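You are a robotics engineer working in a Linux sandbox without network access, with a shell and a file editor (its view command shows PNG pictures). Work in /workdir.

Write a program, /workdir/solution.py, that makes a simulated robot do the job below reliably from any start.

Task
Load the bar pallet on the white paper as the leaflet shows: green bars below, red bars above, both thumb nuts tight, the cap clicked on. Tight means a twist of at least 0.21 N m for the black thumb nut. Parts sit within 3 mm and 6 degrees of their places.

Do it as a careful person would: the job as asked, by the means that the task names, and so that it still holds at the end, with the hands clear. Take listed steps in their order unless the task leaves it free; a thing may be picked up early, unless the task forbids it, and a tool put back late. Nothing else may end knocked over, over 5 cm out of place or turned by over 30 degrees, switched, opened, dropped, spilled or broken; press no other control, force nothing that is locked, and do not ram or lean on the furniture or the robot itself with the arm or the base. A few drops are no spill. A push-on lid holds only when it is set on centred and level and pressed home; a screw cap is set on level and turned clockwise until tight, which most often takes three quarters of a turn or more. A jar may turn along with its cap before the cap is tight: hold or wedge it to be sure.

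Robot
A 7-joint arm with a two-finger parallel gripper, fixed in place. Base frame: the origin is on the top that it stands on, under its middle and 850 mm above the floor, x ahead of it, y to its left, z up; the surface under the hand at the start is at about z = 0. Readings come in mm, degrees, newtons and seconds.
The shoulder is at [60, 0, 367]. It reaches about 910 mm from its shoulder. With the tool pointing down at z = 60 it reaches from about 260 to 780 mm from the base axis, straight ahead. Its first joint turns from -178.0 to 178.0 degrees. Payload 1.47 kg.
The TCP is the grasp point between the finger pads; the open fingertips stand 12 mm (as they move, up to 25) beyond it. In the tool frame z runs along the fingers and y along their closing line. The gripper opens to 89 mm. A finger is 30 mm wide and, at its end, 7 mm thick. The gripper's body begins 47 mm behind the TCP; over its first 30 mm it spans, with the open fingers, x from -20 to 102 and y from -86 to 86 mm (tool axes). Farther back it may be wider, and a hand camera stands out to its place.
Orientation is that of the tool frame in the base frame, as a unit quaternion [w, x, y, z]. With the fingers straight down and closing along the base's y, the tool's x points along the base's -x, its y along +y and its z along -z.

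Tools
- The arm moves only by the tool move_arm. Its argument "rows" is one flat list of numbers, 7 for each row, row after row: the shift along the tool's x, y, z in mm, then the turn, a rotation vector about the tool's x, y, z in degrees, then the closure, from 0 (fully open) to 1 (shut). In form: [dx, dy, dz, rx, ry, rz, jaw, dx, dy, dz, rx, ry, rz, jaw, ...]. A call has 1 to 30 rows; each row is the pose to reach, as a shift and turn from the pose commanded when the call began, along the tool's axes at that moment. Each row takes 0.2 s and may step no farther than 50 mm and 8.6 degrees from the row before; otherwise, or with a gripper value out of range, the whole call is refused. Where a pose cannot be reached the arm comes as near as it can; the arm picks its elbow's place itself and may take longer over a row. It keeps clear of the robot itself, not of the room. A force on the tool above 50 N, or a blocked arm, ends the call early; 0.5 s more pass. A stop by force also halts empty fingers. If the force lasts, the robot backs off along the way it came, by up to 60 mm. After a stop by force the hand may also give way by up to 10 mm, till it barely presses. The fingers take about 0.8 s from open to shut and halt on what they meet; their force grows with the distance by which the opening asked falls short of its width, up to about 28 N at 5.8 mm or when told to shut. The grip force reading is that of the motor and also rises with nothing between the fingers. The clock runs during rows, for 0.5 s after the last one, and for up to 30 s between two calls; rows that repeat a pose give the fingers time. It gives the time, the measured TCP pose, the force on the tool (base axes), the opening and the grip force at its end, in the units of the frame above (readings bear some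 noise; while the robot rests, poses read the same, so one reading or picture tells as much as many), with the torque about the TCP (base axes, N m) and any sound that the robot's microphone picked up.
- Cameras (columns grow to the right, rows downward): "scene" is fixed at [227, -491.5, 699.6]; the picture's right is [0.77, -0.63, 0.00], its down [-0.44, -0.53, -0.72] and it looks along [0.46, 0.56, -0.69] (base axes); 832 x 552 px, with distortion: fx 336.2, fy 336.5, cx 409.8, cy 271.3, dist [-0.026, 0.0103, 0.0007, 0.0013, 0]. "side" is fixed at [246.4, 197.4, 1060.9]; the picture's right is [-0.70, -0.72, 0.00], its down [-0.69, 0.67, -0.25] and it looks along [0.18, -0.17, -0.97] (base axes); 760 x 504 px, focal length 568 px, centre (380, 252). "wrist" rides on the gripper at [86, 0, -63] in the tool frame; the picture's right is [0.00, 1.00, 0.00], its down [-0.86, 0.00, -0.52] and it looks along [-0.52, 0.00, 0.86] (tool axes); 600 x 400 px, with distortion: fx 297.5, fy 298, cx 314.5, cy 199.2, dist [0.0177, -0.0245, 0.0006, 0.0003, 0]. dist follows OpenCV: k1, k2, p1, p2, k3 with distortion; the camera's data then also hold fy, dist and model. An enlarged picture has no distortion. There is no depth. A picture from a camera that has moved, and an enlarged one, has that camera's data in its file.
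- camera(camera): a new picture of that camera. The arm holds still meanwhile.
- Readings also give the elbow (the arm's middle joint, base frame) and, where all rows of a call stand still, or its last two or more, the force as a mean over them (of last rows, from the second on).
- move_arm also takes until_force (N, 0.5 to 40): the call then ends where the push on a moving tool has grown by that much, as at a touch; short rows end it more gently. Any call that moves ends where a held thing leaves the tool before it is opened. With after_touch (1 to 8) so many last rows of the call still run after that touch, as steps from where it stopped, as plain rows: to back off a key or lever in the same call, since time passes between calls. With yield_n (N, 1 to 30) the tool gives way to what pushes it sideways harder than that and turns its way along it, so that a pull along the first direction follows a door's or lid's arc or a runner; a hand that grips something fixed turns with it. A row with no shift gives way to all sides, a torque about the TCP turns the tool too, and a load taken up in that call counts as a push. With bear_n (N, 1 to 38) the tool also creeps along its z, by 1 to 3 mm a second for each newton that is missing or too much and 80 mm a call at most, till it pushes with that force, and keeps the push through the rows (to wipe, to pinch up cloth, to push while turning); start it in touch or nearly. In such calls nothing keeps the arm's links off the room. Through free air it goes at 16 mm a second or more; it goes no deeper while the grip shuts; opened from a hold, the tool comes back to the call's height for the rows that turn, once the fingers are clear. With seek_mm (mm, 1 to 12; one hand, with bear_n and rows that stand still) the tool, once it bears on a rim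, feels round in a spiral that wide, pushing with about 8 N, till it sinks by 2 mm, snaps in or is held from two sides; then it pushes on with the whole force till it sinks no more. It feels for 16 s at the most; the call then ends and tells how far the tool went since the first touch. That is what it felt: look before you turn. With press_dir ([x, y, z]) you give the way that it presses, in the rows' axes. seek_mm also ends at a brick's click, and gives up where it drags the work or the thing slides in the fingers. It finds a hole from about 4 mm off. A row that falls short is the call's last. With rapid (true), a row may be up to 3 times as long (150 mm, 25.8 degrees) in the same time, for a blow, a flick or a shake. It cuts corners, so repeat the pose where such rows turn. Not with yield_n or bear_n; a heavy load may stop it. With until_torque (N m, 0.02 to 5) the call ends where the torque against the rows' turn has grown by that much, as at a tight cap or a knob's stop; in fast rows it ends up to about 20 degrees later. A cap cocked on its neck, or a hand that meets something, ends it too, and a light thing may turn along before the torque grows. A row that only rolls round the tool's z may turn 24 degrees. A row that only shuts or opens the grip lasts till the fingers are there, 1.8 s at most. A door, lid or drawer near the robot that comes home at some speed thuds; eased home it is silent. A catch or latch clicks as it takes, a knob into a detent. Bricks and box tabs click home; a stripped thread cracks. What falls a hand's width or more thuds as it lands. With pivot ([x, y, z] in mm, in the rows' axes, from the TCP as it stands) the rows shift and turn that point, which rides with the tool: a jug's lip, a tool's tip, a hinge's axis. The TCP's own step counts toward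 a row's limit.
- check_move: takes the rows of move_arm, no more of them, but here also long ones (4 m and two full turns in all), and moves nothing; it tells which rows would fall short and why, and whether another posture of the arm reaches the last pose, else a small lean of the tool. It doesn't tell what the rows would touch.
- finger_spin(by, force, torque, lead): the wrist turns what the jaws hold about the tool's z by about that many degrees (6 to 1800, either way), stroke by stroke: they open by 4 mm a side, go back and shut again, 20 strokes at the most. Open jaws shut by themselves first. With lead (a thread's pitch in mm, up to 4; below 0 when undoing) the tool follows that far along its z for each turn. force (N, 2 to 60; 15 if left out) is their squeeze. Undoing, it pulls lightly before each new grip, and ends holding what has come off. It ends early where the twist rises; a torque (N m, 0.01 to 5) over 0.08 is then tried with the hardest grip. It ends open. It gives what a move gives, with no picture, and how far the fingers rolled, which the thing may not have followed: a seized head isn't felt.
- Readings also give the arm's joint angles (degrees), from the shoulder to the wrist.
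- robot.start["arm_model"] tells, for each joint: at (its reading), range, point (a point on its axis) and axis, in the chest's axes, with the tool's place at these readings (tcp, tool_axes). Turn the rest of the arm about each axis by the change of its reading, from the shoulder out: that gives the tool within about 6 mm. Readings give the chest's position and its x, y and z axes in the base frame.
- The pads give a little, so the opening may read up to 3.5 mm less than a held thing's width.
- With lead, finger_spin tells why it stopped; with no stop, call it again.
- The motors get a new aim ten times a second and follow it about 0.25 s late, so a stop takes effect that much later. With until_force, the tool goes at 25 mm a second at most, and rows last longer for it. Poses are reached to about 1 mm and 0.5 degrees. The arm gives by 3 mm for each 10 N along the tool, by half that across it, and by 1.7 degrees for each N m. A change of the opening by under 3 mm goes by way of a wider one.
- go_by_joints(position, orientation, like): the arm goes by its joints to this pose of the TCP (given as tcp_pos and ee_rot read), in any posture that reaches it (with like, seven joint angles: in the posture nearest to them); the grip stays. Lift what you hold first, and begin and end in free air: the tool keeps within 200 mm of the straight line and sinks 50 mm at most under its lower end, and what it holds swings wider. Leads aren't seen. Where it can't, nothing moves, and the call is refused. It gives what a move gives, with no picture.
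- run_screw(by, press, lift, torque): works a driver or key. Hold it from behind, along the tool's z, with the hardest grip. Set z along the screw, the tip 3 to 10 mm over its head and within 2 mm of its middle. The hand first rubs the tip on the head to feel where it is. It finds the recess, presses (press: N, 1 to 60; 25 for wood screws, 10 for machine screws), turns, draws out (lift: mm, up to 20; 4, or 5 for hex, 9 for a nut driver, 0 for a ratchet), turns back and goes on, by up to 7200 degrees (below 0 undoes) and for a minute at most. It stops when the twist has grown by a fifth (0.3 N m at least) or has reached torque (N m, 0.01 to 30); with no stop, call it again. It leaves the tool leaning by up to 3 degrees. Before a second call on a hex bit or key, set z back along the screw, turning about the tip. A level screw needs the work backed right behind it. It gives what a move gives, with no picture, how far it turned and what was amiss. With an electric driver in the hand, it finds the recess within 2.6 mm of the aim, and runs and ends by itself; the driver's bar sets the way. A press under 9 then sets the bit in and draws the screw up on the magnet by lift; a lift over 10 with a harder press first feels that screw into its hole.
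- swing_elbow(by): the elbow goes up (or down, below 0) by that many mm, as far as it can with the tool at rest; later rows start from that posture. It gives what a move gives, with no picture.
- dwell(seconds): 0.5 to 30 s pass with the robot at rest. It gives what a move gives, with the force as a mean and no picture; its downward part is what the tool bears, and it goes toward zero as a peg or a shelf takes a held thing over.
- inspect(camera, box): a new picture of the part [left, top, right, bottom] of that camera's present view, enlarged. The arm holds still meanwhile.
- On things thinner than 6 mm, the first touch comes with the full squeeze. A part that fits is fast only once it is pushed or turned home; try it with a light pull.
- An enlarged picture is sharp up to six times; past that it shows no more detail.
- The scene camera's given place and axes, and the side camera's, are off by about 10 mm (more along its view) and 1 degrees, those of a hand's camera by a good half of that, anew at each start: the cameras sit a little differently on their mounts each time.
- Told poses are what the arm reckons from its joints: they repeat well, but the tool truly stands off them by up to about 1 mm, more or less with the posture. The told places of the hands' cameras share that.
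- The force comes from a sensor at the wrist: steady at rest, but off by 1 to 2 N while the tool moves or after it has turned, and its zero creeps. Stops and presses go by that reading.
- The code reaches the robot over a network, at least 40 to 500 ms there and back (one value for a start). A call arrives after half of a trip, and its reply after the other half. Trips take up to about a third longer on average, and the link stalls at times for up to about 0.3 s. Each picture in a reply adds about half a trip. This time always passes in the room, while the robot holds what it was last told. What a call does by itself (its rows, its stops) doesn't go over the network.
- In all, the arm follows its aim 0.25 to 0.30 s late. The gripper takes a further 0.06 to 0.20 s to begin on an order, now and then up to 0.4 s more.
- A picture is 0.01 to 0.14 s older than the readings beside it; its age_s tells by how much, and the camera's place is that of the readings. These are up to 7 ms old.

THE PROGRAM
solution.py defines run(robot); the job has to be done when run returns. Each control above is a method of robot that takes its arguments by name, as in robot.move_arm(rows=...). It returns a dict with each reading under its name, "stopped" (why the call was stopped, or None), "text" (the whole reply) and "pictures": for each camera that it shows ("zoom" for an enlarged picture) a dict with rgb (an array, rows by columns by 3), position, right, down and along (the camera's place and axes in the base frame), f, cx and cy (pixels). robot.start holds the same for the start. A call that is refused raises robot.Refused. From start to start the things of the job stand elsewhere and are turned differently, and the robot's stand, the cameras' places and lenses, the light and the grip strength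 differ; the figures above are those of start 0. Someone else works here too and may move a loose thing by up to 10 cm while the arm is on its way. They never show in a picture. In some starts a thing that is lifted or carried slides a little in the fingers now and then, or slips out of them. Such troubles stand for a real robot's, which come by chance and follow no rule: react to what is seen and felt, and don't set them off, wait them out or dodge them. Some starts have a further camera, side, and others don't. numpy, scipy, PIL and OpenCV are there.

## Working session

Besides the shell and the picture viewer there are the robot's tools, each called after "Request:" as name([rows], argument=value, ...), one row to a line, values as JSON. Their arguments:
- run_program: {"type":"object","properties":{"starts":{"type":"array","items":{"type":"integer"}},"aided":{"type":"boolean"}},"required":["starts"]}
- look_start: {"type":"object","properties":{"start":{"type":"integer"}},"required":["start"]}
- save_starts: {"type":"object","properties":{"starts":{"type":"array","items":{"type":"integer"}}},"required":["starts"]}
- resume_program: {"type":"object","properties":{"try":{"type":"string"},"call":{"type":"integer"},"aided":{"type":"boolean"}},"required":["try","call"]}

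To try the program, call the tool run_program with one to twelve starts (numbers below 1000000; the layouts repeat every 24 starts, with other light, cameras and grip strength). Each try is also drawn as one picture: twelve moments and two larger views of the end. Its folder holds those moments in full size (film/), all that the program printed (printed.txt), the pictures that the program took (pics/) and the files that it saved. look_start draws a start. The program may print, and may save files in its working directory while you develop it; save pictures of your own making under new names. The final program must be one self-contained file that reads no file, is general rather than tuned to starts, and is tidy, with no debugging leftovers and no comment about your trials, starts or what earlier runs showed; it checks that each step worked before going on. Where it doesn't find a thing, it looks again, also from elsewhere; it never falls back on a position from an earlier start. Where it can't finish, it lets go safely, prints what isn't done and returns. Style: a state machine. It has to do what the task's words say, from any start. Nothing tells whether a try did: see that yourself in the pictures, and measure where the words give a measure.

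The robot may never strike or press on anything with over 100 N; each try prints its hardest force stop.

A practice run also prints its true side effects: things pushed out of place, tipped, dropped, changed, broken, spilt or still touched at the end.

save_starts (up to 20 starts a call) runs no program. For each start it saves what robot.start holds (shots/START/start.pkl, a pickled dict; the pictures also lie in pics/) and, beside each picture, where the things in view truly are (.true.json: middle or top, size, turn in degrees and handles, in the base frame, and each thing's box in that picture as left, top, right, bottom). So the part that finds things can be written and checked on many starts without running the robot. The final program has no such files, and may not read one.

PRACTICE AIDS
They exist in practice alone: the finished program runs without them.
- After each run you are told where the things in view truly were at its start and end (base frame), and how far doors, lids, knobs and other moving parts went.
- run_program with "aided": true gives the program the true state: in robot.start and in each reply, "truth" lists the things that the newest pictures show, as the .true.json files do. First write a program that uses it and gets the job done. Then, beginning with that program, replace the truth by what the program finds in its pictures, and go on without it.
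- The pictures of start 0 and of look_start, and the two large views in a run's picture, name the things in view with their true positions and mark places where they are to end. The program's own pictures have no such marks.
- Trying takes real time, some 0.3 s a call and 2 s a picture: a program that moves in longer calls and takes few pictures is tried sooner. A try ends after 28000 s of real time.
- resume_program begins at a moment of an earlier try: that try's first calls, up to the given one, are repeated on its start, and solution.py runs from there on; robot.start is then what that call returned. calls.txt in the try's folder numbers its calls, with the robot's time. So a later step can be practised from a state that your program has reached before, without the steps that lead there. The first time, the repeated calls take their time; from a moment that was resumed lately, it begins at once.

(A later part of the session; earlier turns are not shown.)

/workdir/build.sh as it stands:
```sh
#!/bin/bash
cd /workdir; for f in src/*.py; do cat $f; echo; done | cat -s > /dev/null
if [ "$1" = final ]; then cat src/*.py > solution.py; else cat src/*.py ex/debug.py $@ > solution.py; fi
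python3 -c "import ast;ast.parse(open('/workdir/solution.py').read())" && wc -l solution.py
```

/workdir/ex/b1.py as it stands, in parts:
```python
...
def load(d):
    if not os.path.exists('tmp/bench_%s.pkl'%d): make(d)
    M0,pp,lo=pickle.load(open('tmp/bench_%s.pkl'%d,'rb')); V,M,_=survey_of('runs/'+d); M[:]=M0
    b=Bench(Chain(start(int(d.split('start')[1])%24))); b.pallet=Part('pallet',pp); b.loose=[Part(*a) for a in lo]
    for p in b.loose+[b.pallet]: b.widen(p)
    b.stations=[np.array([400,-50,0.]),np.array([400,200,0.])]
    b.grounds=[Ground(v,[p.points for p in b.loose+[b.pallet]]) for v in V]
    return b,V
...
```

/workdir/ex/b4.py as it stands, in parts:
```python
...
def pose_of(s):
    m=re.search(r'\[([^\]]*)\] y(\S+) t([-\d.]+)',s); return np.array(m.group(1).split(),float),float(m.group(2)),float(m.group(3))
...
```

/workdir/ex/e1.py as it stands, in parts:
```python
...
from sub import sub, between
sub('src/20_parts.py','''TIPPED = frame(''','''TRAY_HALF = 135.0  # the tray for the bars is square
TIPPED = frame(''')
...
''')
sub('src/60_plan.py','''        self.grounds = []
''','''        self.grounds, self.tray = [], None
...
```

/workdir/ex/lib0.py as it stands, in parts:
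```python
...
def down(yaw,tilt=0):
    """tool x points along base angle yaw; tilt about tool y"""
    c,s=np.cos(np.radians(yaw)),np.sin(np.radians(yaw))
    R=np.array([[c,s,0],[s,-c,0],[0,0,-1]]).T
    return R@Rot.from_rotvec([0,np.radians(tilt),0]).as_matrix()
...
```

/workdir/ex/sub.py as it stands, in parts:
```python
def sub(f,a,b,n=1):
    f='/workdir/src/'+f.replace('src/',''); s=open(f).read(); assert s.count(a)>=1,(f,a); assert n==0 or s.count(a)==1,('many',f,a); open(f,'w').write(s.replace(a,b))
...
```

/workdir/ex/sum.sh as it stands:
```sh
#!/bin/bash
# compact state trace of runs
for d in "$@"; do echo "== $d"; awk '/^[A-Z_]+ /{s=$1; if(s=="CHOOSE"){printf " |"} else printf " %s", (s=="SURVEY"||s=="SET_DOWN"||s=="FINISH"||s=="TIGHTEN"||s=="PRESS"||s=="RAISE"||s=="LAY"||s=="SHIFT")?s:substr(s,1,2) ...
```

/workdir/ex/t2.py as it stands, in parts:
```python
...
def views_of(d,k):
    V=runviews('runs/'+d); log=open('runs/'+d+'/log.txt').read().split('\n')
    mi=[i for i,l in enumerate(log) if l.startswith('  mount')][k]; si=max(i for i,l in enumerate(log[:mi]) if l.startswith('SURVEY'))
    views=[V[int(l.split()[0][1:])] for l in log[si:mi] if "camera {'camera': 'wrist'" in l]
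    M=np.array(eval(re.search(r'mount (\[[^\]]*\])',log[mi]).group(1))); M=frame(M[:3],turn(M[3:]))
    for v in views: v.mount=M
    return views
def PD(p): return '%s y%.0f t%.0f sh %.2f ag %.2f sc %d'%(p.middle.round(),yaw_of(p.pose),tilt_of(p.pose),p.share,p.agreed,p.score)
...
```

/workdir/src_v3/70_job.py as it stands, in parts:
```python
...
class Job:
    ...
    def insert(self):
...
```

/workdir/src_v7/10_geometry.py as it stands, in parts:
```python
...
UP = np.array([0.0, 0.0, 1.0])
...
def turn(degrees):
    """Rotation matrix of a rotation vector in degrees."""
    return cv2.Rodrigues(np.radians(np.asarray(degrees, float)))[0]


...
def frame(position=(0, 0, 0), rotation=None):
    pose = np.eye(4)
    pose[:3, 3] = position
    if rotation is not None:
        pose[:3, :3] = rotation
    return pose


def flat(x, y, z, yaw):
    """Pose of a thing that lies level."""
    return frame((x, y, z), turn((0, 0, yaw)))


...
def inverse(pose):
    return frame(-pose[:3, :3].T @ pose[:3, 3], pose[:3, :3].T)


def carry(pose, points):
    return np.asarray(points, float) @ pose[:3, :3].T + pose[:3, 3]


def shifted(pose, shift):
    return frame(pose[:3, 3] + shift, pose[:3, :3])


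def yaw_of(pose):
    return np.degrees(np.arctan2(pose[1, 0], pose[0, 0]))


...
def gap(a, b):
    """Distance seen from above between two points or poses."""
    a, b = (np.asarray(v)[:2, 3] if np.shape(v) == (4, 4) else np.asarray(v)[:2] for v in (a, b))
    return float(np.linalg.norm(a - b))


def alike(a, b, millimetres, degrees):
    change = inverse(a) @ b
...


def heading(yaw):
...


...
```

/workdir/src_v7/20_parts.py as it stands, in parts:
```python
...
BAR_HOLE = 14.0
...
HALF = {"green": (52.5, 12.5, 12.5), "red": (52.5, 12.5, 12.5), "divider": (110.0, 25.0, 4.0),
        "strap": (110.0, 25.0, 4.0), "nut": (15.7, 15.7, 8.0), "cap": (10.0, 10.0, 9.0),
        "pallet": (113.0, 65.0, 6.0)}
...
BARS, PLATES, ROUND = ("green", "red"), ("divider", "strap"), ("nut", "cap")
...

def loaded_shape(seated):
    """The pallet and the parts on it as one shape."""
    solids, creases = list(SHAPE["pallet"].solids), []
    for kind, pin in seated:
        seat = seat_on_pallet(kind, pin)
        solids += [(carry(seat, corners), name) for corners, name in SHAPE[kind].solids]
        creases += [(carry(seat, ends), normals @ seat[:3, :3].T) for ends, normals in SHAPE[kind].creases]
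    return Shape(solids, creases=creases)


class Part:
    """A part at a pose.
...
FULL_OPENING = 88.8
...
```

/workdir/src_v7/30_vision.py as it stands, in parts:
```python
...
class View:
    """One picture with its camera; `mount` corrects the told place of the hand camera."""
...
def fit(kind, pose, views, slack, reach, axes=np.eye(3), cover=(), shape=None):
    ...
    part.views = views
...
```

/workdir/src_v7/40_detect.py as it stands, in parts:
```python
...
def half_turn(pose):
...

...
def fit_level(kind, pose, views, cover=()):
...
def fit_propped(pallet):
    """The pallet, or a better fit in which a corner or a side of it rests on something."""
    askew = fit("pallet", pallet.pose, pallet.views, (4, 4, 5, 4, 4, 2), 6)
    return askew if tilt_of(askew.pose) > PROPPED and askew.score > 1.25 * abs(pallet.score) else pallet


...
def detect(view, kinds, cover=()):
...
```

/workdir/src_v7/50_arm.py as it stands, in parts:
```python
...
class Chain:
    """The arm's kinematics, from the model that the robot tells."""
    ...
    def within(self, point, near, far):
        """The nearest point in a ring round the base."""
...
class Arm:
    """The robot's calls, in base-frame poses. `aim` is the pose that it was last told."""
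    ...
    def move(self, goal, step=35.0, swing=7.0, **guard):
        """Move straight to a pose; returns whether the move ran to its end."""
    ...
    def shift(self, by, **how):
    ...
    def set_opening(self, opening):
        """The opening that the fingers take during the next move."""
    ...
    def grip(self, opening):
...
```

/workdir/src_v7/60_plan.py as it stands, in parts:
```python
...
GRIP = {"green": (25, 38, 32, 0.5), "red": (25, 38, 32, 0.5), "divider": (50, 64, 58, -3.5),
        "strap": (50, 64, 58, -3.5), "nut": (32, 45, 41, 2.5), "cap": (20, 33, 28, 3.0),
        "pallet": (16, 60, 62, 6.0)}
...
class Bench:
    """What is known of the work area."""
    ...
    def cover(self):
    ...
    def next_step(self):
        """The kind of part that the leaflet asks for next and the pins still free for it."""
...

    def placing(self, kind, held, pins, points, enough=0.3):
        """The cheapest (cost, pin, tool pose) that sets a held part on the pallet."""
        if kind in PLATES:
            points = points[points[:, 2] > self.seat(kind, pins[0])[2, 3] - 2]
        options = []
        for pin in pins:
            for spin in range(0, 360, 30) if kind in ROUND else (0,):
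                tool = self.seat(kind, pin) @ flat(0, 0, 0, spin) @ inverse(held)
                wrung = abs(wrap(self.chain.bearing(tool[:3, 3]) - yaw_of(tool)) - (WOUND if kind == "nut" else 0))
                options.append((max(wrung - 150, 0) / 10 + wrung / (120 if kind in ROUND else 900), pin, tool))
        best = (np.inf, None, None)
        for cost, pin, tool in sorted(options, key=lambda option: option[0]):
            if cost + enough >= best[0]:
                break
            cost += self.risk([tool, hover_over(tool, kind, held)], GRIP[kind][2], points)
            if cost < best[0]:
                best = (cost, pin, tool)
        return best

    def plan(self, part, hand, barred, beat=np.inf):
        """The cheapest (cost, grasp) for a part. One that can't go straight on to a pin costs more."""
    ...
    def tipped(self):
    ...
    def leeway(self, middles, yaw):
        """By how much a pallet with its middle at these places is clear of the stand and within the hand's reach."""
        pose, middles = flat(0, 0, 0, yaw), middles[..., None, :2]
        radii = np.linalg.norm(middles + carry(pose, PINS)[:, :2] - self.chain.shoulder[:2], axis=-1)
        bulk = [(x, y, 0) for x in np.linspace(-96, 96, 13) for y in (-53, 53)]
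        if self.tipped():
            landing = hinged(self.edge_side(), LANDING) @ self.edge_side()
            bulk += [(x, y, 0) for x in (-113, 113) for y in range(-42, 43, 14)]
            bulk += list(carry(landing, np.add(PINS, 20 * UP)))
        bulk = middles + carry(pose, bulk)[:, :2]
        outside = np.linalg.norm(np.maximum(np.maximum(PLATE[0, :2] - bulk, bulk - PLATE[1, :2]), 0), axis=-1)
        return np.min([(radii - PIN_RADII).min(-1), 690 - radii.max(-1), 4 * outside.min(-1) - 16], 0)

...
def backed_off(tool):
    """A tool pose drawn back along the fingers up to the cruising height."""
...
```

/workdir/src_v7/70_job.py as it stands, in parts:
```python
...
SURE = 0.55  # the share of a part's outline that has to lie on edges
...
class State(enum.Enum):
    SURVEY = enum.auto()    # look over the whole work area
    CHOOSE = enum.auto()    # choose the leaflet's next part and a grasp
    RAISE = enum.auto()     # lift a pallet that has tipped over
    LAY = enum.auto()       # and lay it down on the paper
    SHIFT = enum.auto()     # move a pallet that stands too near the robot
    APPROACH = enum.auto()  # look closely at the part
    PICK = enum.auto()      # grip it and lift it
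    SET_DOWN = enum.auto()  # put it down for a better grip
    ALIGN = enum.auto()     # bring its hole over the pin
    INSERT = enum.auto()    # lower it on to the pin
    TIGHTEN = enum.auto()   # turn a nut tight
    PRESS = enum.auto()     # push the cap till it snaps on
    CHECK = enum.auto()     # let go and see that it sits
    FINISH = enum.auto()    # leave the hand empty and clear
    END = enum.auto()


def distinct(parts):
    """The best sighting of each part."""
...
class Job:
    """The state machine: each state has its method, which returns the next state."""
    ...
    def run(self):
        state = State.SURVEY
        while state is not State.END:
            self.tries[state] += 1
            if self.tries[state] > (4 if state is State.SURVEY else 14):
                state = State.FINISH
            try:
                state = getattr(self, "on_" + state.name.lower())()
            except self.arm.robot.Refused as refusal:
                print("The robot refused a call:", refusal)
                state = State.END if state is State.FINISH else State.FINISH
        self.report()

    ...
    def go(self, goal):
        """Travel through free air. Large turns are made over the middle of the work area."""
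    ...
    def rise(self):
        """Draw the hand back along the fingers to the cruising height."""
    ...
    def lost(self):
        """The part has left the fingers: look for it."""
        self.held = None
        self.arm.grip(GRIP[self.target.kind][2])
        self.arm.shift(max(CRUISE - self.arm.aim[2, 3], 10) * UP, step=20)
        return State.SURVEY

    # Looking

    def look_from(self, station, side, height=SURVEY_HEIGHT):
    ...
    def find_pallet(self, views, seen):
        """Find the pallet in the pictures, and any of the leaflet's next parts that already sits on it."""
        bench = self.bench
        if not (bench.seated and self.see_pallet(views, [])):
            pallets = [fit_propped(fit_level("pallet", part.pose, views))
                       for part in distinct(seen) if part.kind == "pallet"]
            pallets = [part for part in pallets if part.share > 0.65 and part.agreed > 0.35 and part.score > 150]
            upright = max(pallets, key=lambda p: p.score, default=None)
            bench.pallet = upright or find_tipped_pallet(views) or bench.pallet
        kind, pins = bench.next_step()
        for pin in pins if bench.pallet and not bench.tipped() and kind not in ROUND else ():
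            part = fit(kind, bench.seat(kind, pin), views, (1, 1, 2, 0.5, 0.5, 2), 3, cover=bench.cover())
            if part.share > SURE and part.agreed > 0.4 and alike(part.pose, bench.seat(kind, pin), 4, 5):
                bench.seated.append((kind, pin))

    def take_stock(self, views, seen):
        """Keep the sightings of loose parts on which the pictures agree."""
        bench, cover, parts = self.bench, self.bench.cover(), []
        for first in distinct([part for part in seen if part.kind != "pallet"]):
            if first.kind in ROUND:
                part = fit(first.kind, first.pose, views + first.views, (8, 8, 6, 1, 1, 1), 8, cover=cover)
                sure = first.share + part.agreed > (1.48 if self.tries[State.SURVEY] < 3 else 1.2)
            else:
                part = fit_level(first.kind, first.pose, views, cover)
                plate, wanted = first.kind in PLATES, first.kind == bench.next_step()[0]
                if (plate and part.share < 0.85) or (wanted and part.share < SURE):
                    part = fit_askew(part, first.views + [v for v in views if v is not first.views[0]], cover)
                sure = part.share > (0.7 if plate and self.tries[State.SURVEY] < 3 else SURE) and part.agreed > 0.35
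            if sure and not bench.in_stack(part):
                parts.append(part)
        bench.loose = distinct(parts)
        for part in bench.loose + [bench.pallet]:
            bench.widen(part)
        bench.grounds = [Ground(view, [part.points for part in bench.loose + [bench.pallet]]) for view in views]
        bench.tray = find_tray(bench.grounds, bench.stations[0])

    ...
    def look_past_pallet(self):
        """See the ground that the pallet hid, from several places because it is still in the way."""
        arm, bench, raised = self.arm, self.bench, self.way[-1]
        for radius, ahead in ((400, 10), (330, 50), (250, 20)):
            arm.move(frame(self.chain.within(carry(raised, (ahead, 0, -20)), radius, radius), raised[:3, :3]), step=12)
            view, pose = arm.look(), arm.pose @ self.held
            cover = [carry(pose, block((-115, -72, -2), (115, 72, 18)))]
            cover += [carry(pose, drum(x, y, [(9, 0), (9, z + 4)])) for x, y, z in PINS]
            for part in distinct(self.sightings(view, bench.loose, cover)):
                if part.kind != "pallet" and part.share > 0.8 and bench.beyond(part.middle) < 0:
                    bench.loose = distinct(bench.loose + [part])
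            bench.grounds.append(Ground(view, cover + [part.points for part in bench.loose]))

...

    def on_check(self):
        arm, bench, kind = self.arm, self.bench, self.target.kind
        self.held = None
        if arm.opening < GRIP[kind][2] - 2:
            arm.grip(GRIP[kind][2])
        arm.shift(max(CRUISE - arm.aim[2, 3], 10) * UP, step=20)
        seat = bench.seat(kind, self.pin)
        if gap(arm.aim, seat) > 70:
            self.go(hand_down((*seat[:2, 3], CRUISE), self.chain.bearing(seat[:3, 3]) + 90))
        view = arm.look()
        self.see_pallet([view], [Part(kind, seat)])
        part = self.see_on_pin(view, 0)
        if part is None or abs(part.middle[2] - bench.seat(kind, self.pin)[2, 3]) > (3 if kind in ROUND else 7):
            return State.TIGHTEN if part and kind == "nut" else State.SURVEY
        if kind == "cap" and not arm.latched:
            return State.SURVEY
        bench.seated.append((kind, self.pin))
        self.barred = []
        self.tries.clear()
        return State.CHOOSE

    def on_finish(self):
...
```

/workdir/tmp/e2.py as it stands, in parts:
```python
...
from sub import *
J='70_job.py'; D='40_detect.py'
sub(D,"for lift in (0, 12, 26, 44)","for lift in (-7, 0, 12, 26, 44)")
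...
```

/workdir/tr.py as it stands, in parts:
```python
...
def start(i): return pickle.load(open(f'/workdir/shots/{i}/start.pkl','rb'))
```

```bash
cd /workdir; cat > ex/f79.py <<'E'
import sys; sys.path.insert(0,'/workdir'); sys.path.insert(0,'/workdir/ex')
from t2 import *
from b4 import pose_of
def swung(seat,a): return seat@flat(BAR_HOLE,0,0,a)@frame((-BAR_HOLE,0,0))
for d in sorted(glob.glob('runs/02[0-3]*')):
    run=d[5:]; log=open(d+'/log.txt').read().split('\n')
    ms=[i for i,l in enumerate(log) if l.startswith('  mount')]
    for k,mi in enumerate(ms):
        si=max(i for i,l in enumerate(log[:mi]) if l.startswith('SURVEY'))
        if not any(l.startswith('ALIGN') for l in log[:si]): continue
        n=int([l for l in log[:mi] if l.startswith('   #')][-1].split()[0][1:])
        sts=sorted(int(re.search(r'state(\d+)',f).group(1)) for f in glob.glob(d+'/state*.pkl')); sts=[s for s in sts if s<n]
        b=Bench(Chain(start(0)))
        b.seated=pickle.load(open(d+'/state%d.pkl'%sts[-1],'rb'))['bench']['seated'] if sts else []
        kind,pins=b.next_step()
        if kind not in BARS: continue
        p,y,t=pose_of(log[mi].split('pallet')[1]); b.pallet=Part('pallet',flat(*p,y))
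        V=views_of(run,k); out=[]
        for pin in pins:
            seat=b.seat(kind,pin)
            fs=[fit(kind,swung(seat,a),V,(1,1,2,.5,.5,3),4,cover=b.cover()) for a in range(-30,31,10)]
            q=max(fs,key=lambda p:p.score); rel=inverse(seat)@q.pose
            out.append('%d: a%.1f z%.1f sh%.2f ag%.2f sc%d'%(pin,yaw_of(rel),rel[2,3],q.share,q.agreed,q.score) if q.share>.33 else '%d -'%pin)
        print(run,k,kind,' | '.join(out),flush=True)
E
time python3 ex/f79.py
```

```text
020_start14 2 green 0 - | 1 - | 4 -
020_start14 3 red 0 - | 1: a10.0 z1.1 sh0.37 ag0.17 sc-214 | 2 - | 3 - | 4 -
020_start18 1 green 0 -
020_start21 3 red 0 - | 1 - | 2 - | 3 - | 4 -
020_start21 4 red 0 -
020_start23 1 green 0: a0.1 z-0.1 sh0.86 ag0.66 sc222
020_start23 2 red 2 - | 4 -
020_start4 1 red 0 - | 1 - | 2 - | 3 - | 4 -
021_start48 1 green 0 - | 4 -
021_start51 1 red 0 - | 4 -
021_start53 1 green 0 - | 4 -
021_start55 1 green 0 - | 1 - | 2 - | 3 - | 4 -
022_start51 1 red 0 -
022_start55 1 green 0 - | 4: a0.2 z-0.7 sh0.82 ag0.68 sc212
022_start58 1 red 1: a29.2 z-0.3 sh0.34 ag0.19 sc-189 | 2 - | 3: a9.5 z-0.2 sh0.45 ag0.21 sc-187 | 4 -
022_start60 4 green 0 - | 1 - | 2 - | 4 -
022_start66 1 green 0 - | 1 - | 2 - | 3 - | 4 -
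022_start66 2 green 0 - | 4 -
023_start69 2 green 0: a1.1 z-0.1 sh0.77 ag0.57 sc114 | 4 -
023_start69 3 green 0: a0.5 z-0.1 sh0.76 ag0.55 sc114 | 4 -
023_start69 4 green 0: a0.4 z-1.0 sh0.80 ag0.71 sc274 | 4 -
023_start73 2 green 0 - | 1 - | 2 - | 4 -
023_start73 3 green 0 - | 4 -
023_start73 4 red 0 - | 3 - | 4 -
023_start73 5 red 0 - | 3 -
023_start79 1 green 0 - | 3: a-14.1 z2.8 sh0.65 ag0.59 sc158 | 4 -
023_start79 2 green 0: a0.3 z2.4 sh0.80 ag0.54 sc97 | 3: a-15.4 z2.1 sh0.69 ag0.58 sc142 | 4 -
023_start79 3 green 0: a-0.1 z0.0 sh0.81 ag0.58 sc134 | 3: a-13.4 z1.9 sh0.64 ag0.53 sc96 | 4 -
023_start79 4 green 0: a0.7 z0.4 sh0.81 ag0.60 sc163 | 3: a-11.1 z3.4 sh0.91 ag0.66 sc178 | 4 -
real	1m20.842s
user	1m12.882s
sys	0m1.612s
```

```bash
cd /workdir; cat ex/sub.py; cat > tmp/ed1.py <<'E'
import sys; sys.path.insert(0,'ex')
from sub import *
# A: room for the hand at the end pins
sub('60_plan.py','''        bulk = [(x, y, 0) for x in np.linspace(-96, 96, 13) for y in (-53, 53)]
''','''        bulk = [(x, y, 0) for x in np.linspace(-96, 96, 13) for y in (-53, 53)]
        bulk += [(x, y, 0) for x in (-140, -120, 120, 140) for y in range(-8, 37, 11)]  # the hand at the end pins
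''')
# B: propped pallet, looking past the pallet
sub('40_detect.py','''    askew = fit("pallet", pallet.pose, pallet.views, (4, 4, 5, 4, 4, 2), 6)
''','''    starts = [pallet.pose]
    if pallet.share < 0.85:
        starts += [pose @ frame((0, 0, 1.2 * tilt), turn(tilt * heading(yaw))) for tilt in (5, 10)
                   for pose in (pallet.pose, half_turn(pallet.pose)) for yaw in range(0, 360, 45)]
    askew = max((fit("pallet", pose, pallet.views, (4, 4, 5, 4, 4, 2), 6) for pose in starts), key=lambda p: p.score)
''')
sub('70_job.py','''        """See the ground that the pallet hid, from several places because it is still in the way."""
        arm, bench, raised = self.arm, self.bench, self.way[-1]
        for radius, ahead in ((400, 10), (330, 50), (250, 20)):
            arm.move(frame(self.chain.within(carry(raised, (ahead, 0, -20)), radius, radius), raised[:3, :3]), step=12)
''','''        """See the ground that the pallet hid, leaning the pallet aside because it is still in the way."""
        arm, bench, raised = self.arm, self.bench, self.way[-1]
        for radius, ahead, lean in ((290, 50, 25), (330, 50, 40), (400, 10, 0)):
            place = self.chain.within(carry(raised, (ahead, 0, -20)), radius, radius)
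            arm.move(frame(place, raised[:3, :3] @ turn(lean * np.cross(UP, self.held[:3, 2]))), step=12, swing=4)
''')
# C: bars that dropped on to their pins
sub('70_job.py','''    PRESS = enum.auto()     # push the cap till it snaps on
''','''    PRESS = enum.auto()     # push the cap till it snaps on
    SETTLE = enum.auto()    # square a bar that has dropped on to its pin askew
''')
sub('70_job.py','(4 if state is State.SURVEY else 14)','(6 if state is State.SURVEY else 20)')
sub('70_job.py','''        """Find the pallet in the pictures, and any of the leaflet's next parts that already sits on it."""
''','''        """Find the pallet in the pictures, upright or tipped over."""
''')
between('70_job.py','''        kind, pins = bench.next_step()
        for pin in pins if bench.pallet and not''','''    def take_stock(''','''
    def find_dropped(self, views):
        """Look for the leaflet's next parts on their pins; returns whether the target is now a bar askew there."""
        bench, askew = self.bench, False
        kind, pins = bench.next_step()
        for pin in () if bench.tipped() or kind in ROUND else pins:
            seat = bench.seat(kind, pin)
            part = max((fit(kind, swung(seat, angle), views, (1, 1, 2, 0.5, 0.5, 3), 4, cover=bench.cover())
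                        for angle in (range(-30, 31, 10) if kind in BARS else (0,))), key=lambda p: p.score)
            if part.share < SURE or part.agreed < 0.4:
                continue
            if alike(part.pose, seat, 4, 5 if kind in PLATES or self.tries[State.SETTLE] else 2.5):
                self.note_seated(kind, pin)
            elif kind in BARS and self.tries[State.SETTLE] < 2:
                self.target, self.pin, askew = part, pin, True
        return askew

''')
sub('70_job.py','''            return State.SURVEY
        self.take_stock(views, seen)
''','''            return State.SURVEY
        askew = self.find_dropped(views)
        self.take_stock(views, seen)
''')
sub('70_job.py','''            return State.SURVEY
        return State.CHOOSE

    def choose_among''','''            return State.SURVEY
        return State.SETTLE if askew else State.CHOOSE

    def choose_among''')
sub('70_job.py','''        bench.seated.append((kind, self.pin))
        self.barred = []
        self.tries.clear()
        return State.CHOOSE
''','''        self.note_seated(kind, self.pin)
        return State.CHOOSE

    def note_seated(self, kind, pin):
        self.bench.seated.append((kind, pin))
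        self.barred = []
        self.tries.clear()
''')
sub('70_job.py','''    def on_check(self):
''','''    def on_settle(self):
        """Shut the fingers round the bar, which turns it about its pin, then square it and push it down."""
        arm, bench, kind = self.arm, self.bench, self.target.kind
        seat = bench.seat(kind, self.pin)
        bench.loose = [part for part in bench.loose if gap(part.middle, seat) > 25]
        angle = yaw_of(inverse(seat) @ self.target.pose)
        between = Part(kind, swung(seat, angle - np.clip(angle, -16, 16)))
        grasp = bench.plan(between, arm.aim, [])[1]
        arm.grip(GRIP[kind][1])
        if grasp is None or not self.go(backed_off(between.pose @ grasp)):
            return State.SURVEY
        tool = between.pose @ grasp
        if not (arm.move(tool @ frame((0, 0, -42)), step=25) and arm.move(tool, step=5, until_force=7)):
            self.rise()
            return State.SURVEY
        arm.grip(0)
        arm.move(seat @ grasp, step=2, swing=3)
        arm.shift(-8 * UP, step=2, until_force=7)
        return State.CHECK

    def on_check(self):
''')
sub('20_parts.py','''def loaded_shape(''','''def swung(pose, angle):
    """A bar's pose turned about its hole."""
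    return pose @ flat(BAR_HOLE, 0, 0, angle) @ frame((-BAR_HOLE, 0, 0))


def loaded_shape(''')
sub('60_plan.py','''        for pin in pins:
            for spin in range(0, 360, 30) if kind in ROUND else (0,):
''','''        for pin in (pin for pin in pins if not self.blocked(kind, pin)):
            for spin in range(0, 360, 30) if kind in ROUND else (0,):
''')
sub('60_plan.py','''    def placing(self''','''    def blocked(self, kind, pin):
        """Whether a loose part of the kind lies on or over a seat."""
        to_seat = inverse(self.seat(kind, pin))
        return any((np.abs(carry(to_seat, part.points))[:, :2] < HALF[kind][:2]).all(1).any()
                   for part in self.loose if part.kind == kind)

    def placing(self''')
E
python3 tmp/ed1.py; grep -n "def find_pallet" -A32 src/70_job.py
```

```text
def sub(f,a,b,n=1):
    f='/workdir/src/'+f.replace('src/',''); s=open(f).read(); assert s.count(a)>=1,(f,a); assert n==0 or s.count(a)==1,('many',f,a); open(f,'w').write(s.replace(a,b))
def between(f,a,b,new):
    """replace from the start of a up to the start of b"""
    f='/workdir/src/'+f.replace('src/',''); s=open(f).read(); i=s.index(a); j=s.index(b,i+1) if b else len(s); open(f,'w').write(s[:i]+new+s[j:])
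151:    def find_pallet(self, views, seen):
152-        """Find the pallet in the pictures, upright or tipped over."""
153-        bench = self.bench
154-        if not (bench.seated and self.see_pallet(views, [])):
155-            pallets = [fit_propped(fit_level("pallet", part.pose, views))
156-                       for part in distinct(seen) if part.kind == "pallet"]
157-            pallets = [part for part in pallets if part.share > 0.65 and part.agreed > 0.35 and part.score > 150]
158-            upright = max(pallets, key=lambda p: p.score, default=None)
159-            bench.pallet = upright or find_tipped_pallet(views) or bench.pallet
160-
161-    def find_dropped(self, views):
162-        """Look for the leaflet's next parts on their pins; returns whether the target is now a bar askew there."""
163-        bench, askew = self.bench, False
164-        kind, pins = bench.next_step()
165-        for pin in () if bench.tipped() or kind in ROUND else pins:
166-            seat = bench.seat(kind, pin)
167-            part = max((fit(kind, swung(seat, angle), views, (1, 1, 2, 0.5, 0.5, 3), 4, cover=bench.cover())
168-                        for angle in (range(-30, 31, 10) if kind in BARS else (0,))), key=lambda p: p.score)
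169-            if part.share < SURE or part.agreed < 0.4:
170-                continue
171-            if alike(part.pose, seat, 4, 5 if kind in PLATES or self.tries[State.SETTLE] else 2.5):
172-                self.note_seated(kind, pin)
173-            elif kind in BARS and self.tries[State.SETTLE] < 2:
174-                self.target, self.pin, askew = part, pin, True
175-        return askew
176-
177-    def take_stock(self, views, seen):
178-        """Keep the sightings of loose parts on which the pictures agree."""
179-        bench, cover, parts = self.bench, self.bench.cover(), []
180-        for first in distinct([part for part in seen if part.kind != "pallet"]):
181-            if first.kind in ROUND:
182-                part = fit(first.kind, first.pose, views + first.views, (8, 8, 6, 1, 1, 1), 8, cover=cover)
183-                sure = first.share + part.agreed > (1.48 if self.tries[State.SURVEY] < 3 else 1.2)
```

```bash
cd /workdir; cat > ex/f78c.py <<'E'
import sys; sys.path.insert(0,'/workdir'); sys.path.insert(0,'/workdir/ex')
from t2 import *
from b4 import pose_of
for d in sorted(glob.glob('runs/02[0-3]*'))[int(sys.argv[1])::2]:
    run=d[5:]; log=open(d+'/log.txt').read().split('\n')
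    if not any(l.startswith('LAY') for l in log) and int(run.split('start')[1])%5: continue
    ms=[i for i,l in enumerate(log) if l.startswith('  mount')]
    for k,mi in enumerate(ms):
        if any(l.startswith('INSERT') for l in log[:mi]): break
        V=views_of(run,k); seen=[p for v in V for p in detect(v,['pallet']) if p.share>.3]
        t0=time.time(); out=[]
        for part in distinct(seen):
            a=fit_level('pallet',part.pose,V); q=fit_propped(a)
            if q is not a or q.share>.6: out.append(('P ' if q is not a else '')+PD(q)+(' OK' if q.share>.65 and q.agreed>.35 and q.score>150 else ''))
        print(run,k,log[mi].split('pallet')[1][3:40],'%.1fs'%(time.time()-t0),out,flush=True)
E
(python3 ex/f78c.py 0 > tmp/o0.txt & python3 ex/f78c.py 1 > tmp/o1.txt; wait); cat tmp/o0.txt tmp/o1.txt | cut -c1-250
```

```text
020_start12 0 [326.2 128.6  76.2] y147.0 t57.4', (0 1.7s ['P [ 960. -309.   11.] y-45 t6 sh 0.45 ag 0.27 sc 51']
020_start12 1 [223.9 182.2  -0.8] y117.0 t0.2', (0. 5.7s ['[224. 182.  -1.] y117 t0 sh 0.92 ag 0.80 sc 788 OK']
020_start12 2 [239.  177.2  -0.8] y117.1 t0.2', (0. 5.5s ['[239. 177.  -1.] y117 t0 sh 0.93 ag 0.77 sc 754 OK']
020_start6 0 [363.3 129.1  73.6] y132.4 t58.0', (0 1.7s ['P [ 959. -307.   10.] y-45 t7 sh 0.33 ag 0.27 sc 59']
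020_start6 1 [207.4 229.3  -1.1] y107.1 t0.3', (0. 2.2s ['[207. 229.  -1.] y107 t0 sh 0.90 ag 0.79 sc 626 OK']
020_start6 2 [266.2 159.6  -0.9] y132.1 t0.2', (0. 2.1s ['[266. 160.  -1.] y132 t0 sh 0.90 ag 0.72 sc 671 OK']
021_start50 0 [218.2 351.9  -0.1] y90.0 t0.1', (0.9 4.0s ['[218. 352.  -0.] y90 t0 sh 0.89 ag 0.79 sc 720 OK']
021_start54 0 [365.1 128.7  73.6] y132.1 t57.4', (0 0.0s []
021_start54 1 [211.2 245.5   1.3] y146.9 t0.1', (0. 0.3s ['[211. 245.   2.] y147 t0 sh 0.92 ag 0.89 sc 693 OK']
021_start54 2 [265.  168.4   0.3] y132.1 t0.1', (0. 4.2s ['[265. 168.   0.] y132 t0 sh 0.90 ag 0.79 sc 747 OK', 'P [ 939. -218.   10.] y-136 t11 sh 0.66 ag 0.37 sc 48']
021_start56 0 [352.5 142.1  77.3] y124.8 t56.9', (0 0.0s []
021_start56 1 [351.4 141.   77.8] y125.2 t57.1', (0 0.0s []
021_start56 2 [258.7 149.6  -1.8] y130.8 t0.2', (0. 2.0s ['[259. 150.  -1.] y131 t0 sh 0.94 ag 0.84 sc 801 OK', 'P [ 942. -223.    8.] y-136 t9 sh 0.68 ag 0.40 sc 69']
021_start56 3 [258.7 150.   -1.3] y130.7 t0.1', (0. 0.2s ['[259. 150.  -2.] y131 t0 sh 0.95 ag 0.89 sc 675 OK']
022_start56 0 [352.6 142.1  77. ] y124.7 t56.9', (0 0.0s []
022_start56 1 [351.4 140.9  77.7] y125.2 t57.1', (0 0.0s []
022_start56 2 [259.3 150.5  -1.4] y131.3 t0.2', (0. 2.0s ['[259. 150.  -2.] y131 t0 sh 0.94 ag 0.84 sc 792 OK']
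022_start60 0 [326.  129.8  76. ] y147.1 t57.4', (0 0.0s []
022_start60 1 [326.  128.4  76.3] y147.0 t57.4', (0 1.6s ['[533. 872.  -2.] y-134 t0 sh 0.61 ag 0.41 sc 37']
022_start60 2 [205.3 209.7  -0.6] y129.3 t0.1', (0. 2.2s ['[205. 210.  -0.] y129 t0 sh 0.93 ag 0.90 sc 761 OK']
022_start60 3 [221.1 206.3  -0.5] y129.4 t0.1', (0. 2.2s ['[221. 206.  -0.] y129 t0 sh 0.91 ag 0.88 sc 742 OK']
022_start64 0 [361.4 121.2  80.7] y121.8 t57.1', (0 0.0s []
022_start64 1 [227.  194.5   0. ] y102.5 t0.0', (0. 0.3s ['[227. 194.   0.] y102 t0 sh 0.92 ag 0.74 sc 737 OK']
022_start64 2 [234.9 194.8  -0.1] y114.3 t0.1', (0. 0.3s ['[235. 195.  -0.] y114 t0 sh 0.93 ag 0.76 sc 791 OK']
023_start70 0 [ 452.4 -217.7   -0.5] y0.0 t0.1', (0 2.4s ['[ 452. -218.   -0.] y0 t0 sh 0.94 ag 0.92 sc 831 OK', '[ 181. -210.   -2.] y-180 t0 sh 0.73 ag 0.47 sc 50']
023_start78 0 [364.7 130.3  73.7] y132.6 t57.4', (0 0.0s []
023_start78 1 [259.6 156.1   0. ] y131.8 t0.2', (0. 4.2s ['P [261. 155.   9.] y132 t8 sh 0.95 ag 0.72 sc 537 OK']
020_start16 0 [361.8 120.9  80.4] y121.7 t56.6', (0 0.0s []
020_start16 1 [256.5 163.4  -0.2] y121.9 t0.3', (0. 2.0s ['[257. 163.   0.] y122 t0 sh 0.94 ag 0.81 sc 766 OK']
020_start21 0 [336.3 122.5  77.5] y143.5 t57.1', (0 1.9s []
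020_start21 1 [249.1 163.6  -0.6] y107.9 t0.1', (0. 6.1s ['[249. 164.  -1.] y108 t0 sh 0.92 ag 0.77 sc 759 OK']
020_start21 2 [256.4 171.2  -0.4] y108.1 t0.1', (0. 5.9s ['[256. 171.  -0.] y108 t0 sh 0.93 ag 0.77 sc 763 OK']
020_start8 0 [352.5 141.6  77.9] y124.7 t57.2', (0 0.0s []
020_start8 1 [262.7 123.9   0.9] y106.0 t0.8', (0. 2.6s ['P [264. 122.   3.] y107 t3 sh 0.93 ag 0.81 sc 751 OK']
020_start8 2 [274.7 121.7   1.3] y105.9 t0.8', (0. 4.2s ['P [276. 121.   4.] y107 t3 sh 0.94 ag 0.85 sc 783 OK']
021_start55 0 [217.8 353.1  -0.2] y90.1 t0.1', (0.9 2.1s ['[218. 353.  -0.] y90 t0 sh 0.92 ag 0.90 sc 829 OK']
021_start55 1 [217.9 353.1   0.2] y90.1 t0.0', (0.9 2.0s ['[218. 353.   0.] y90 t0 sh 0.94 ag 0.91 sc 811 OK']
022_start55 0 [217.9 353.2  -0.2] y90.1 t0.1', (0.9 1.9s ['[218. 353.   0.] y90 t0 sh 0.93 ag 0.89 sc 794 OK']
022_start65 0 [219.1 352.5   1.1] y90.0 t0.1', (0.9 0.3s ['[219. 353.   1.] y90 t0 sh 0.92 ag 0.90 sc 826 OK']
023_start69 0 [337.6 122.5  77.2] y143.4 t57.0', (0 0.0s []
023_start69 1 [265.9 175.1  -0.8] y155.4 t0.0', (0. 5.9s ['[266. 175.  -1.] y155 t0 sh 0.92 ag 0.88 sc 737 OK']
023_start75 0 [217.6 252.2  -0.9] y90.1 t0.2', (0.9 0.2s ['[218. 252.  -1.] y90 t0 sh 0.95 ag 0.90 sc 758 OK']
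```

```bash
cd /workdir; sed -n 80,86p runs/023_start78/calls.txt | cut -c1-150; sed -n 106,111p runs/023_start79/calls.txt | cut -c1-150; ls runs/023_start79/*.pkl; cat > ex/mkres.py <<'E'
import sys,pickle,base64
run,n,state=sys.argv[1:4]; stop=int(sys.argv[4]) if len(sys.argv)>4 else 99
S=pickle.load(open(f'/workdir/runs/{run}/state{n}.pkl','rb')) if n!='-' else None
st=pickle.load(open(f"/workdir/shots/{int(run.split('start')[1])%24}/start.pkl",'rb'))
open('/workdir/tmp/resume.py','w').write(f'''
import base64 as _b64
_S=_pk.loads(_b64.b64decode({base64.b64encode(pickle.dumps(S))!r}))
_MODEL={dict(arm_model=st['arm_model'],**{'chest position':list(st['chest position'])})!r}
def _resume(self):
    b=self.bench
    if _S:
      self.arm.mount[:]=_S['mount']
      for k,v in _S['bench'].items():
        if k=='loose': b.loose=[Part(a,p) for a,p,s in v]
        elif k=='pallet': b.pallet=Part(v[0],v[1])
        else: setattr(b,k,v)
    self.arm.set_opening(self.arm.opening)
    if not _S: self.arm.grip(FULL_OPENING)
    state=State.{state}
    while state is not State.END:
        self.tries[state]+=1
        if self.tries[state]>(6 if state is State.SURVEY else 20) or len(b.seated)>={stop}: state=State.FINISH
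        state=getattr(self,'on_'+state.name.lower())()
Job.run=_resume
Arm.fixed_views=lambda s:[View(s.robot.camera(camera='scene')['pictures']['scene'])]
_chain=Chain.__init__
Chain.__init__=lambda s,st:_chain(s,st if 'arm_model' in st else _MODEL)
''')
E
python3 - <<'E'
import pickle,glob
for f in sorted(glob.glob('/workdir/runs/023_start79/state*.pkl')): print(f,pickle.load(open(f,'rb'))['bench']['seated'])
E
```

```text
80 149.9 s move_arm
81 151.5 s move_arm
82 157.7 s move_arm
83 159.7 s move_arm
84 161.1 s move_arm
85 162.9 s go_by_joints
86 164.6 s go_by_joints
106 176.6 s go_by_joints
107 178.7 s move_arm
108 179.9 s move_arm
109 180.7 s move_arm
110 182.1 s move_arm
111 183.7 s go_by_joints
runs/023_start79/state339.pkl
runs/023_start79/state51.pkl
runs/023_start79/state71.pkl
runs/023_start79/views.pkl
/workdir/runs/023_start79/state339.pkl [('green', 1), ('green', 2), ('green', 0)]
/workdir/runs/023_start79/state51.pkl [('green', 1)]
/workdir/runs/023_start79/state71.pkl [('green', 1), ('green', 2)]
```

```bash
cd /workdir; python3 ex/mkres.py 023_start79 71 SURVEY 4; ./build.sh tmp/resume.py
```

```text
2244 solution.py
```

Request:
resume_program(try="023_start79", call=109)

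```text
start 79: the program ran to its end; ended at 602 s after 245 calls; force stops 0; side effects: none; picture: runs/024_start79/film.png
truly, at the start (base frame, mm): green anodised bar middle [214.0, 160.0, 17.0], turned -89.0 degrees; green anodised bar middle [214.0, 110.0, 17.0], turned -91.0 degrees; green anodised bar middle [176.0, -130.0, 13.0], turned 89.0 degrees; green anodised bar middle [214.0, 10.0, 17.0], turned -92.0 degrees; green anodised bar middle [204.0, -47.0, 17.0], turned -95.0 degrees; red anodised bar middle [364.0, 113.0, 17.0], turned 27.0 degrees; red anodised bar middle [590.0, 39.0, 13.0], turned 63.0 degrees; red anodised bar middle [368.0, 286.0, 13.0], turned -151.0 degrees; red anodised bar middle [389.0, -8.0, 17.0], turned -6.0 degrees; red anodised bar middle [493.0, -94.0, 13.0], turned 88.0 degrees; yellow divider middle [517.0, 514.0, 22.0], turned -90.0 degrees; white strap middle [517.0, 264.0, 20.0], turned -90.0 degrees; black thumb nut middle [360.0, 382.0, 8.0], turned -112.0 degrees; black thumb nut middle [430.0, 396.0, 16.0], turned -176.0 degrees; blue cap middle [452.0, 190.0, 17.0], turned -3.0 degrees; bar pallet middle [218.0, 352.0, 46.0], turned -90.0 degrees
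truly, at the end (base frame, mm): green anodised bar middle [218.0, 353.0, 25.0], turned -90.0 degrees; green anodised bar middle [218.0, 396.0, 29.0], turned 80.0 degrees; green anodised bar middle [218.0, 311.0, 25.0], turned 91.0 degrees; green anodised bar middle [218.0, 394.0, 54.0], turned 90.0 degrees; green anodised bar middle [208.0, -44.0, 17.0], turned -94.0 degrees; red anodised bar middle [364.0, 113.0, 17.0], turned 27.0 degrees; red anodised bar middle [590.0, 39.0, 13.0], turned 63.0 degrees; red anodised bar middle [368.0, 286.0, 13.0], turned -151.0 degrees; red anodised bar middle [389.0, -8.0, 17.0], turned -6.0 degrees; red anodised bar middle [493.0, -94.0, 13.0], turned 88.0 degrees; yellow divider middle [517.0, 514.0, 22.0], turned -90.0 degrees; white strap middle [517.0, 264.0, 20.0], turned -90.0 degrees; black thumb nut middle [360.0, 382.0, 8.0], turned -112.0 degrees; black thumb nut middle [430.0, 396.0, 16.0], turned -176.0 degrees; blue cap middle [452.0, 190.0, 17.0], turned -3.0 degrees; bar tray middle [280.0, 60.0, 5.0], turned -90.0 degrees
```

```bash
cd /workdir; ex/sum.sh runs/024*; grep -n "SETTLE" -A22 runs/024_start79/log.txt | cut -c1-190 | sed -n 1,60p
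```

```text
== runs/024_start79
 SURVEY SE SURVEY SE SURVEY |g AP PI SURVEY |g AP PI AL SET_DOWN |g ~(13.5) SURVEY |g AP PI AL SURVEY |g AP PI AL FINISH
36:SETTLE green
37-   #26 222s move_a [215.4 354.6 379.3] F [ 0.2 -0.1 -0.6] o 37.5    
38-   #27 227s go_by_ [231.7 393.2 165.3] F [ 0.   0.2 -0.2] o 37.5  [ 63   8   4 137  -1  35  68]  
39-   #28 228s move_a [232.3 393.9  92.2] F [ 0.1  0.2 -0.1] o 37.5    
40-   #29 231s move_a [232.4 393.7  53.7] F [0.  0.1 0.9] o 37.5 {'until_force': 7}  STOP stopped in row 9: touchw's line, as far along as the tool got 
41-   #30 232s move_a [232.4 393.3 165. ] F [0.1 0.1 0.1] o 37.5    
42-SURVEY green
43-   #31 234s move_a [232.4 393.4 164.8] F [-0.1  0.1  0. ] o 88.8    
44-   #32 235s go_by_ [309.  221.4 272.9] F [-0.3  0.3  0. ] o 88.8  [ 38 -23   4 149   2  54  36]  
45-   #33 237s go_by_ [385.9  50.4 380.2] F [-0.2  0.1  0.1] o 88.8  [  9 -29   0 135   0  74   0]  
46-   #35 camera {'camera': 'wrist'}
47-   #36 inspect {'camera': 'wrist', 'box': [13, 33, 115, 101]}
48-   #37 inspect {'camera': 'wrist', 'box': [154, 0, 256, 68]}
49-   #38 245s go_by_ [386.   50.9 379.9] F [ 0.4 -0.1 -0.1] o 88.8  [  11  -29   -2  135   -1   74 -164]  
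50-   #40 camera {'camera': 'wrist'}
51-   #41 inspect {'camera': 'wrist', 'box': [498, 62, 600, 130]}
52-   #42 inspect {'camera': 'wrist', 'box': [338, 213, 440, 281]}
53-   #43 251s go_by_ [217.7 353.4 379.6] F [ 0.5 -0.3 -0.3] o 88.8  [  66  -17    0  126    0   72 -165]  
54-   #45 camera {'camera': 'wrist'}
55-   #46 inspect {'camera': 'wrist', 'box': [15, 181, 117, 249]}
56-   #47 256s go_by_ [217.6 353.9 210.1] F [0.4 0.1 0.1] o 88.8  [  65   -5    1  144    0   41 -165]  
57-   #49 camera {'camera': 'wrist'}
58-   #50 262s go_by_ [217.7 353.4 210.1] F [0.  0.3 0.1] o 88.8  [ 62  -5   4 144   1  41  -1]  
--
77:SETTLE green
78-   #56 276s move_a [217.3 354.6 379.9] F [0.1 0.  0. ] o 38.4    
79-   #57 278s go_by_ [232.5 393.5 164.6] F [0.1 0.4 0.3] o 38.4  [ 62   9   5 137  -2  35  68]  
80-   #58 279s move_a [232.7 393.3  91.6] F [-0.1  0.3  0.5] o 38.4    
81-   #59 282s move_a [232.3 394.   53.7] F [-0.2  0.3  0.9] o 38.4 {'until_force': 7}  STOP stopped in row 9: touchw's line, as far along as the tool got 
82-   #60 283s move_a [232.1 392.7 165.1] F [-0.2  0.   0. ] o 38.4    
83-SURVEY green
84-   #61 285s move_a [232.2 392.9 164.8] F [0. 0. 0.] o 88.8    
85-   #62 286s go_by_ [308.  221.4 272.5] F [-0.1  0.  -0.1] o 88.8  [ 38 -23   3 149   2  54  14]  
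86-   #63 288s go_by_ [386.6  50.  380.1] F [0.2 0.2 0. ] o 88.8  [  8 -29   0 135   0  74 -46]  
87-   #65 camera {'camera': 'wrist'}
88-   #66 295s go_by_ [386.3  50.1 379.8] F [ 0.2 -0.3  0.2] o 88.8  [  8 -29   1 136   0  74 135]  
89-   #68 camera {'camera': 'wrist'}
90-   #69 inspect {'camera': 'wrist', 'box': [377, 199, 479, 267]}
91-   #70 inspect {'camera': 'wrist', 'box': [348, 224, 450, 292]}
92-   #71 inspect {'camera': 'wrist', 'box': [277, 153, 379, 221]}
93-   #72 300s go_by_ [215.7 355.6 379.8] F [ 0.1 -0.2 -0.2] o 88.8  [ 64 -17   3 126   0  72 135]  
94-   #74 camera {'camera': 'wrist'}
95-   #75 304s go_by_ [216.1 354.3 209.3] F [ 0.  -0.5  0.4] o 88.8  [ 61  -5   5 144   1  41 135]  
96-   #77 camera {'camera': 'wrist'}
97-   #78 310s go_by_ [216.1 355.1 209.5] F [ 0.2 -0.3 -0.1] o 88.8  [ 65  -5   1 144   0  41 -45]  
98-   #80 camera {'camera': 'wrist'}
99-   #81 314s go_by_ [216.3 355.5 379.8] F [ 0.3 -0.4 -0.1] o 88.8  [ 64 -18   2 126   1  71 -46]  
```

```bash
cd /workdir; cat > tmp/ed2.py <<'E'
import sys; sys.path.insert(0,'ex')
from sub import *
sub('70_job.py','''            elif kind in BARS and self.tries[State.SETTLE] < 2:
''','''            elif kind in BARS:
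''')
between('70_job.py','''        tool = between.pose @ grasp
''','''        arm.shift(-8 * UP, step=2, until_force=7)''','''        tool = shifted(between.pose @ grasp, 5 * UP)
        if arm.move(tool @ frame((0, 0, -42)), step=25):
            arm.move(tool, step=5, until_force=7)
        if not alike(arm.pose, tool, 5, 2):
            self.rise()
            return State.SURVEY
        arm.grip(0)
        arm.move(shifted(seat @ grasp, (arm.aim[2, 3] - (seat @ grasp)[2, 3]) * UP), step=2, swing=3)
''')
E
python3 tmp/ed2.py; grep -n "def on_settle" -A24 src/70_job.py; ./build.sh tmp/resume.py
```

```text
629:    def on_settle(self):
630-        """Shut the fingers round the bar, which turns it about its pin, then square it and push it down."""
631-        arm, bench, kind = self.arm, self.bench, self.target.kind
632-        seat = bench.seat(kind, self.pin)
633-        bench.loose = [part for part in bench.loose if gap(part.middle, seat) > 25]
634-        angle = yaw_of(inverse(seat) @ self.target.pose)
635-        between = Part(kind, swung(seat, angle - np.clip(angle, -16, 16)))
636-        grasp = bench.plan(between, arm.aim, [])[1]
637-        arm.grip(GRIP[kind][1])
638-        if grasp is None or not self.go(backed_off(between.pose @ grasp)):
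639-            return State.SURVEY
640-        tool = shifted(between.pose @ grasp, 5 * UP)
641-        if arm.move(tool @ frame((0, 0, -42)), step=25):
642-            arm.move(tool, step=5, until_force=7)
643-        if not alike(arm.pose, tool, 5, 2):
644-            self.rise()
645-            return State.SURVEY
646-        arm.grip(0)
647-        arm.move(shifted(seat @ grasp, (arm.aim[2, 3] - (seat @ grasp)[2, 3]) * UP), step=2, swing=3)
648-        arm.shift(-8 * UP, step=2, until_force=7)
649-        return State.CHECK
650-
651-    def on_check(self):
652-        arm, bench, kind = self.arm, self.bench, self.target.kind
653-        self.held = None
2246 solution.py
```

Request:
resume_program(try="023_start79", call=109)

```text
start 79: the program ran to its end; ended at 312 s after 83 calls; force stops 0; side effects: none; picture: runs/025_start79/film.png
truly, at the start (base frame, mm): green anodised bar middle [214.0, 160.0, 17.0], turned -89.0 degrees; green anodised bar middle [214.0, 110.0, 17.0], turned -91.0 degrees; green anodised bar middle [176.0, -130.0, 13.0], turned 89.0 degrees; green anodised bar middle [214.0, 10.0, 17.0], turned -92.0 degrees; green anodised bar middle [204.0, -47.0, 17.0], turned -95.0 degrees; red anodised bar middle [364.0, 113.0, 17.0], turned 27.0 degrees; red anodised bar middle [590.0, 39.0, 13.0], turned 63.0 degrees; red anodised bar middle [368.0, 286.0, 13.0], turned -151.0 degrees; red anodised bar middle [389.0, -8.0, 17.0], turned -6.0 degrees; red anodised bar middle [493.0, -94.0, 13.0], turned 88.0 degrees; yellow divider middle [517.0, 514.0, 22.0], turned -90.0 degrees; white strap middle [517.0, 264.0, 20.0], turned -90.0 degrees; black thumb nut middle [360.0, 382.0, 8.0], turned -112.0 degrees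; black thumb nut middle [430.0, 396.0, 16.0], turned -176.0 degrees; blue cap middle [452.0, 190.0, 17.0], turned -3.0 degrees; bar pallet middle [218.0, 352.0, 46.0], turned -90.0 degrees
truly, at the end (base frame, mm): green anodised bar middle [218.0, 351.0, 25.0], turned -91.0 degrees; green anodised bar middle [217.0, 392.0, 25.0], turned 91.0 degrees; green anodised bar middle [217.0, 310.0, 25.0], turned 91.0 degrees; green anodised bar middle [217.0, 433.0, 25.0], turned -90.0 degrees; green anodised bar middle [204.0, -47.0, 17.0], turned -95.0 degrees; red anodised bar middle [364.0, 113.0, 17.0], turned 27.0 degrees; red anodised bar middle [590.0, 39.0, 13.0], turned 63.0 degrees; red anodised bar middle [368.0, 286.0, 13.0], turned -151.0 degrees; red anodised bar middle [389.0, -8.0, 17.0], turned -6.0 degrees; red anodised bar middle [493.0, -94.0, 13.0], turned 88.0 degrees; yellow divider middle [517.0, 514.0, 22.0], turned -90.0 degrees; white strap middle [517.0, 264.0, 20.0], turned -90.0 degrees; black thumb nut middle [360.0, 382.0, 8.0], turned -112.0 degrees; black thumb nut middle [430.0, 396.0, 16.0], turned -176.0 degrees; blue cap middle [452.0, 190.0, 17.0], turned -3.0 degrees; bar pallet middle [218.0, 351.0, 46.0], turned -90.0 degrees
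```

```bash
cd /workdir; sed -n '/^SETTLE/,/^CHOOSE/p' runs/025_start79/log.txt | cut -c1-170 | head -16; python3 ex/mkres.py 023_start78 - SURVEY 1; ./build.sh tmp/resume.py
```

```text
SETTLE green
   #25 226s move_a [216.  354.6 380.1] F [ 0.2  0.1 -0.5] o 37.5    
   #26 230s go_by_ [231.8 394.  164.7] F [ 0.2  0.1 -0.1] o 37.5  [ 68   9  -1 137   0  35  66]  
   #27 231s move_a [232.1 393.7  96.5] F [ 0.2 -0.2 -0.3] o 37.5    
   #28 233s move_a [232.2 394.   54.6] F [0.1 0.1 0.3] o 37.5 {'until_force': 7}   
   #29 234s move_a [232.4 393.3  53.8] F [ 0.6 -2.5  0.1] o 24.9    
   #30 235s move_a [232.4 393.3  53.8] F [ 0.6 -2.4  0. ] o 24.9    
   #31 237s move_a [232.4 393.4  51.4] F [0.3 0.1 0.6] o 24.9 {'until_force': 7}  STOP stopped in row 4: touchw's line, as far along as the tool got 
CHECK green
   #32 238s move_a [232.2 393.2  51.3] F [ 0.  -0.2  0.1] o 32.5    
   #33 240s move_a [232.4 393.4 164.7] F [-0.2  0.1 -0.1] o 32.5    
   #35 camera {'camera': 'wrist'}
  pallet True [218.7 350.9  -0.3] y90.1 t0.2 0.84
  on pin 0.2 ((0.71), [-0.1, 0.6])
CHOOSE green
2246 solution.py
```

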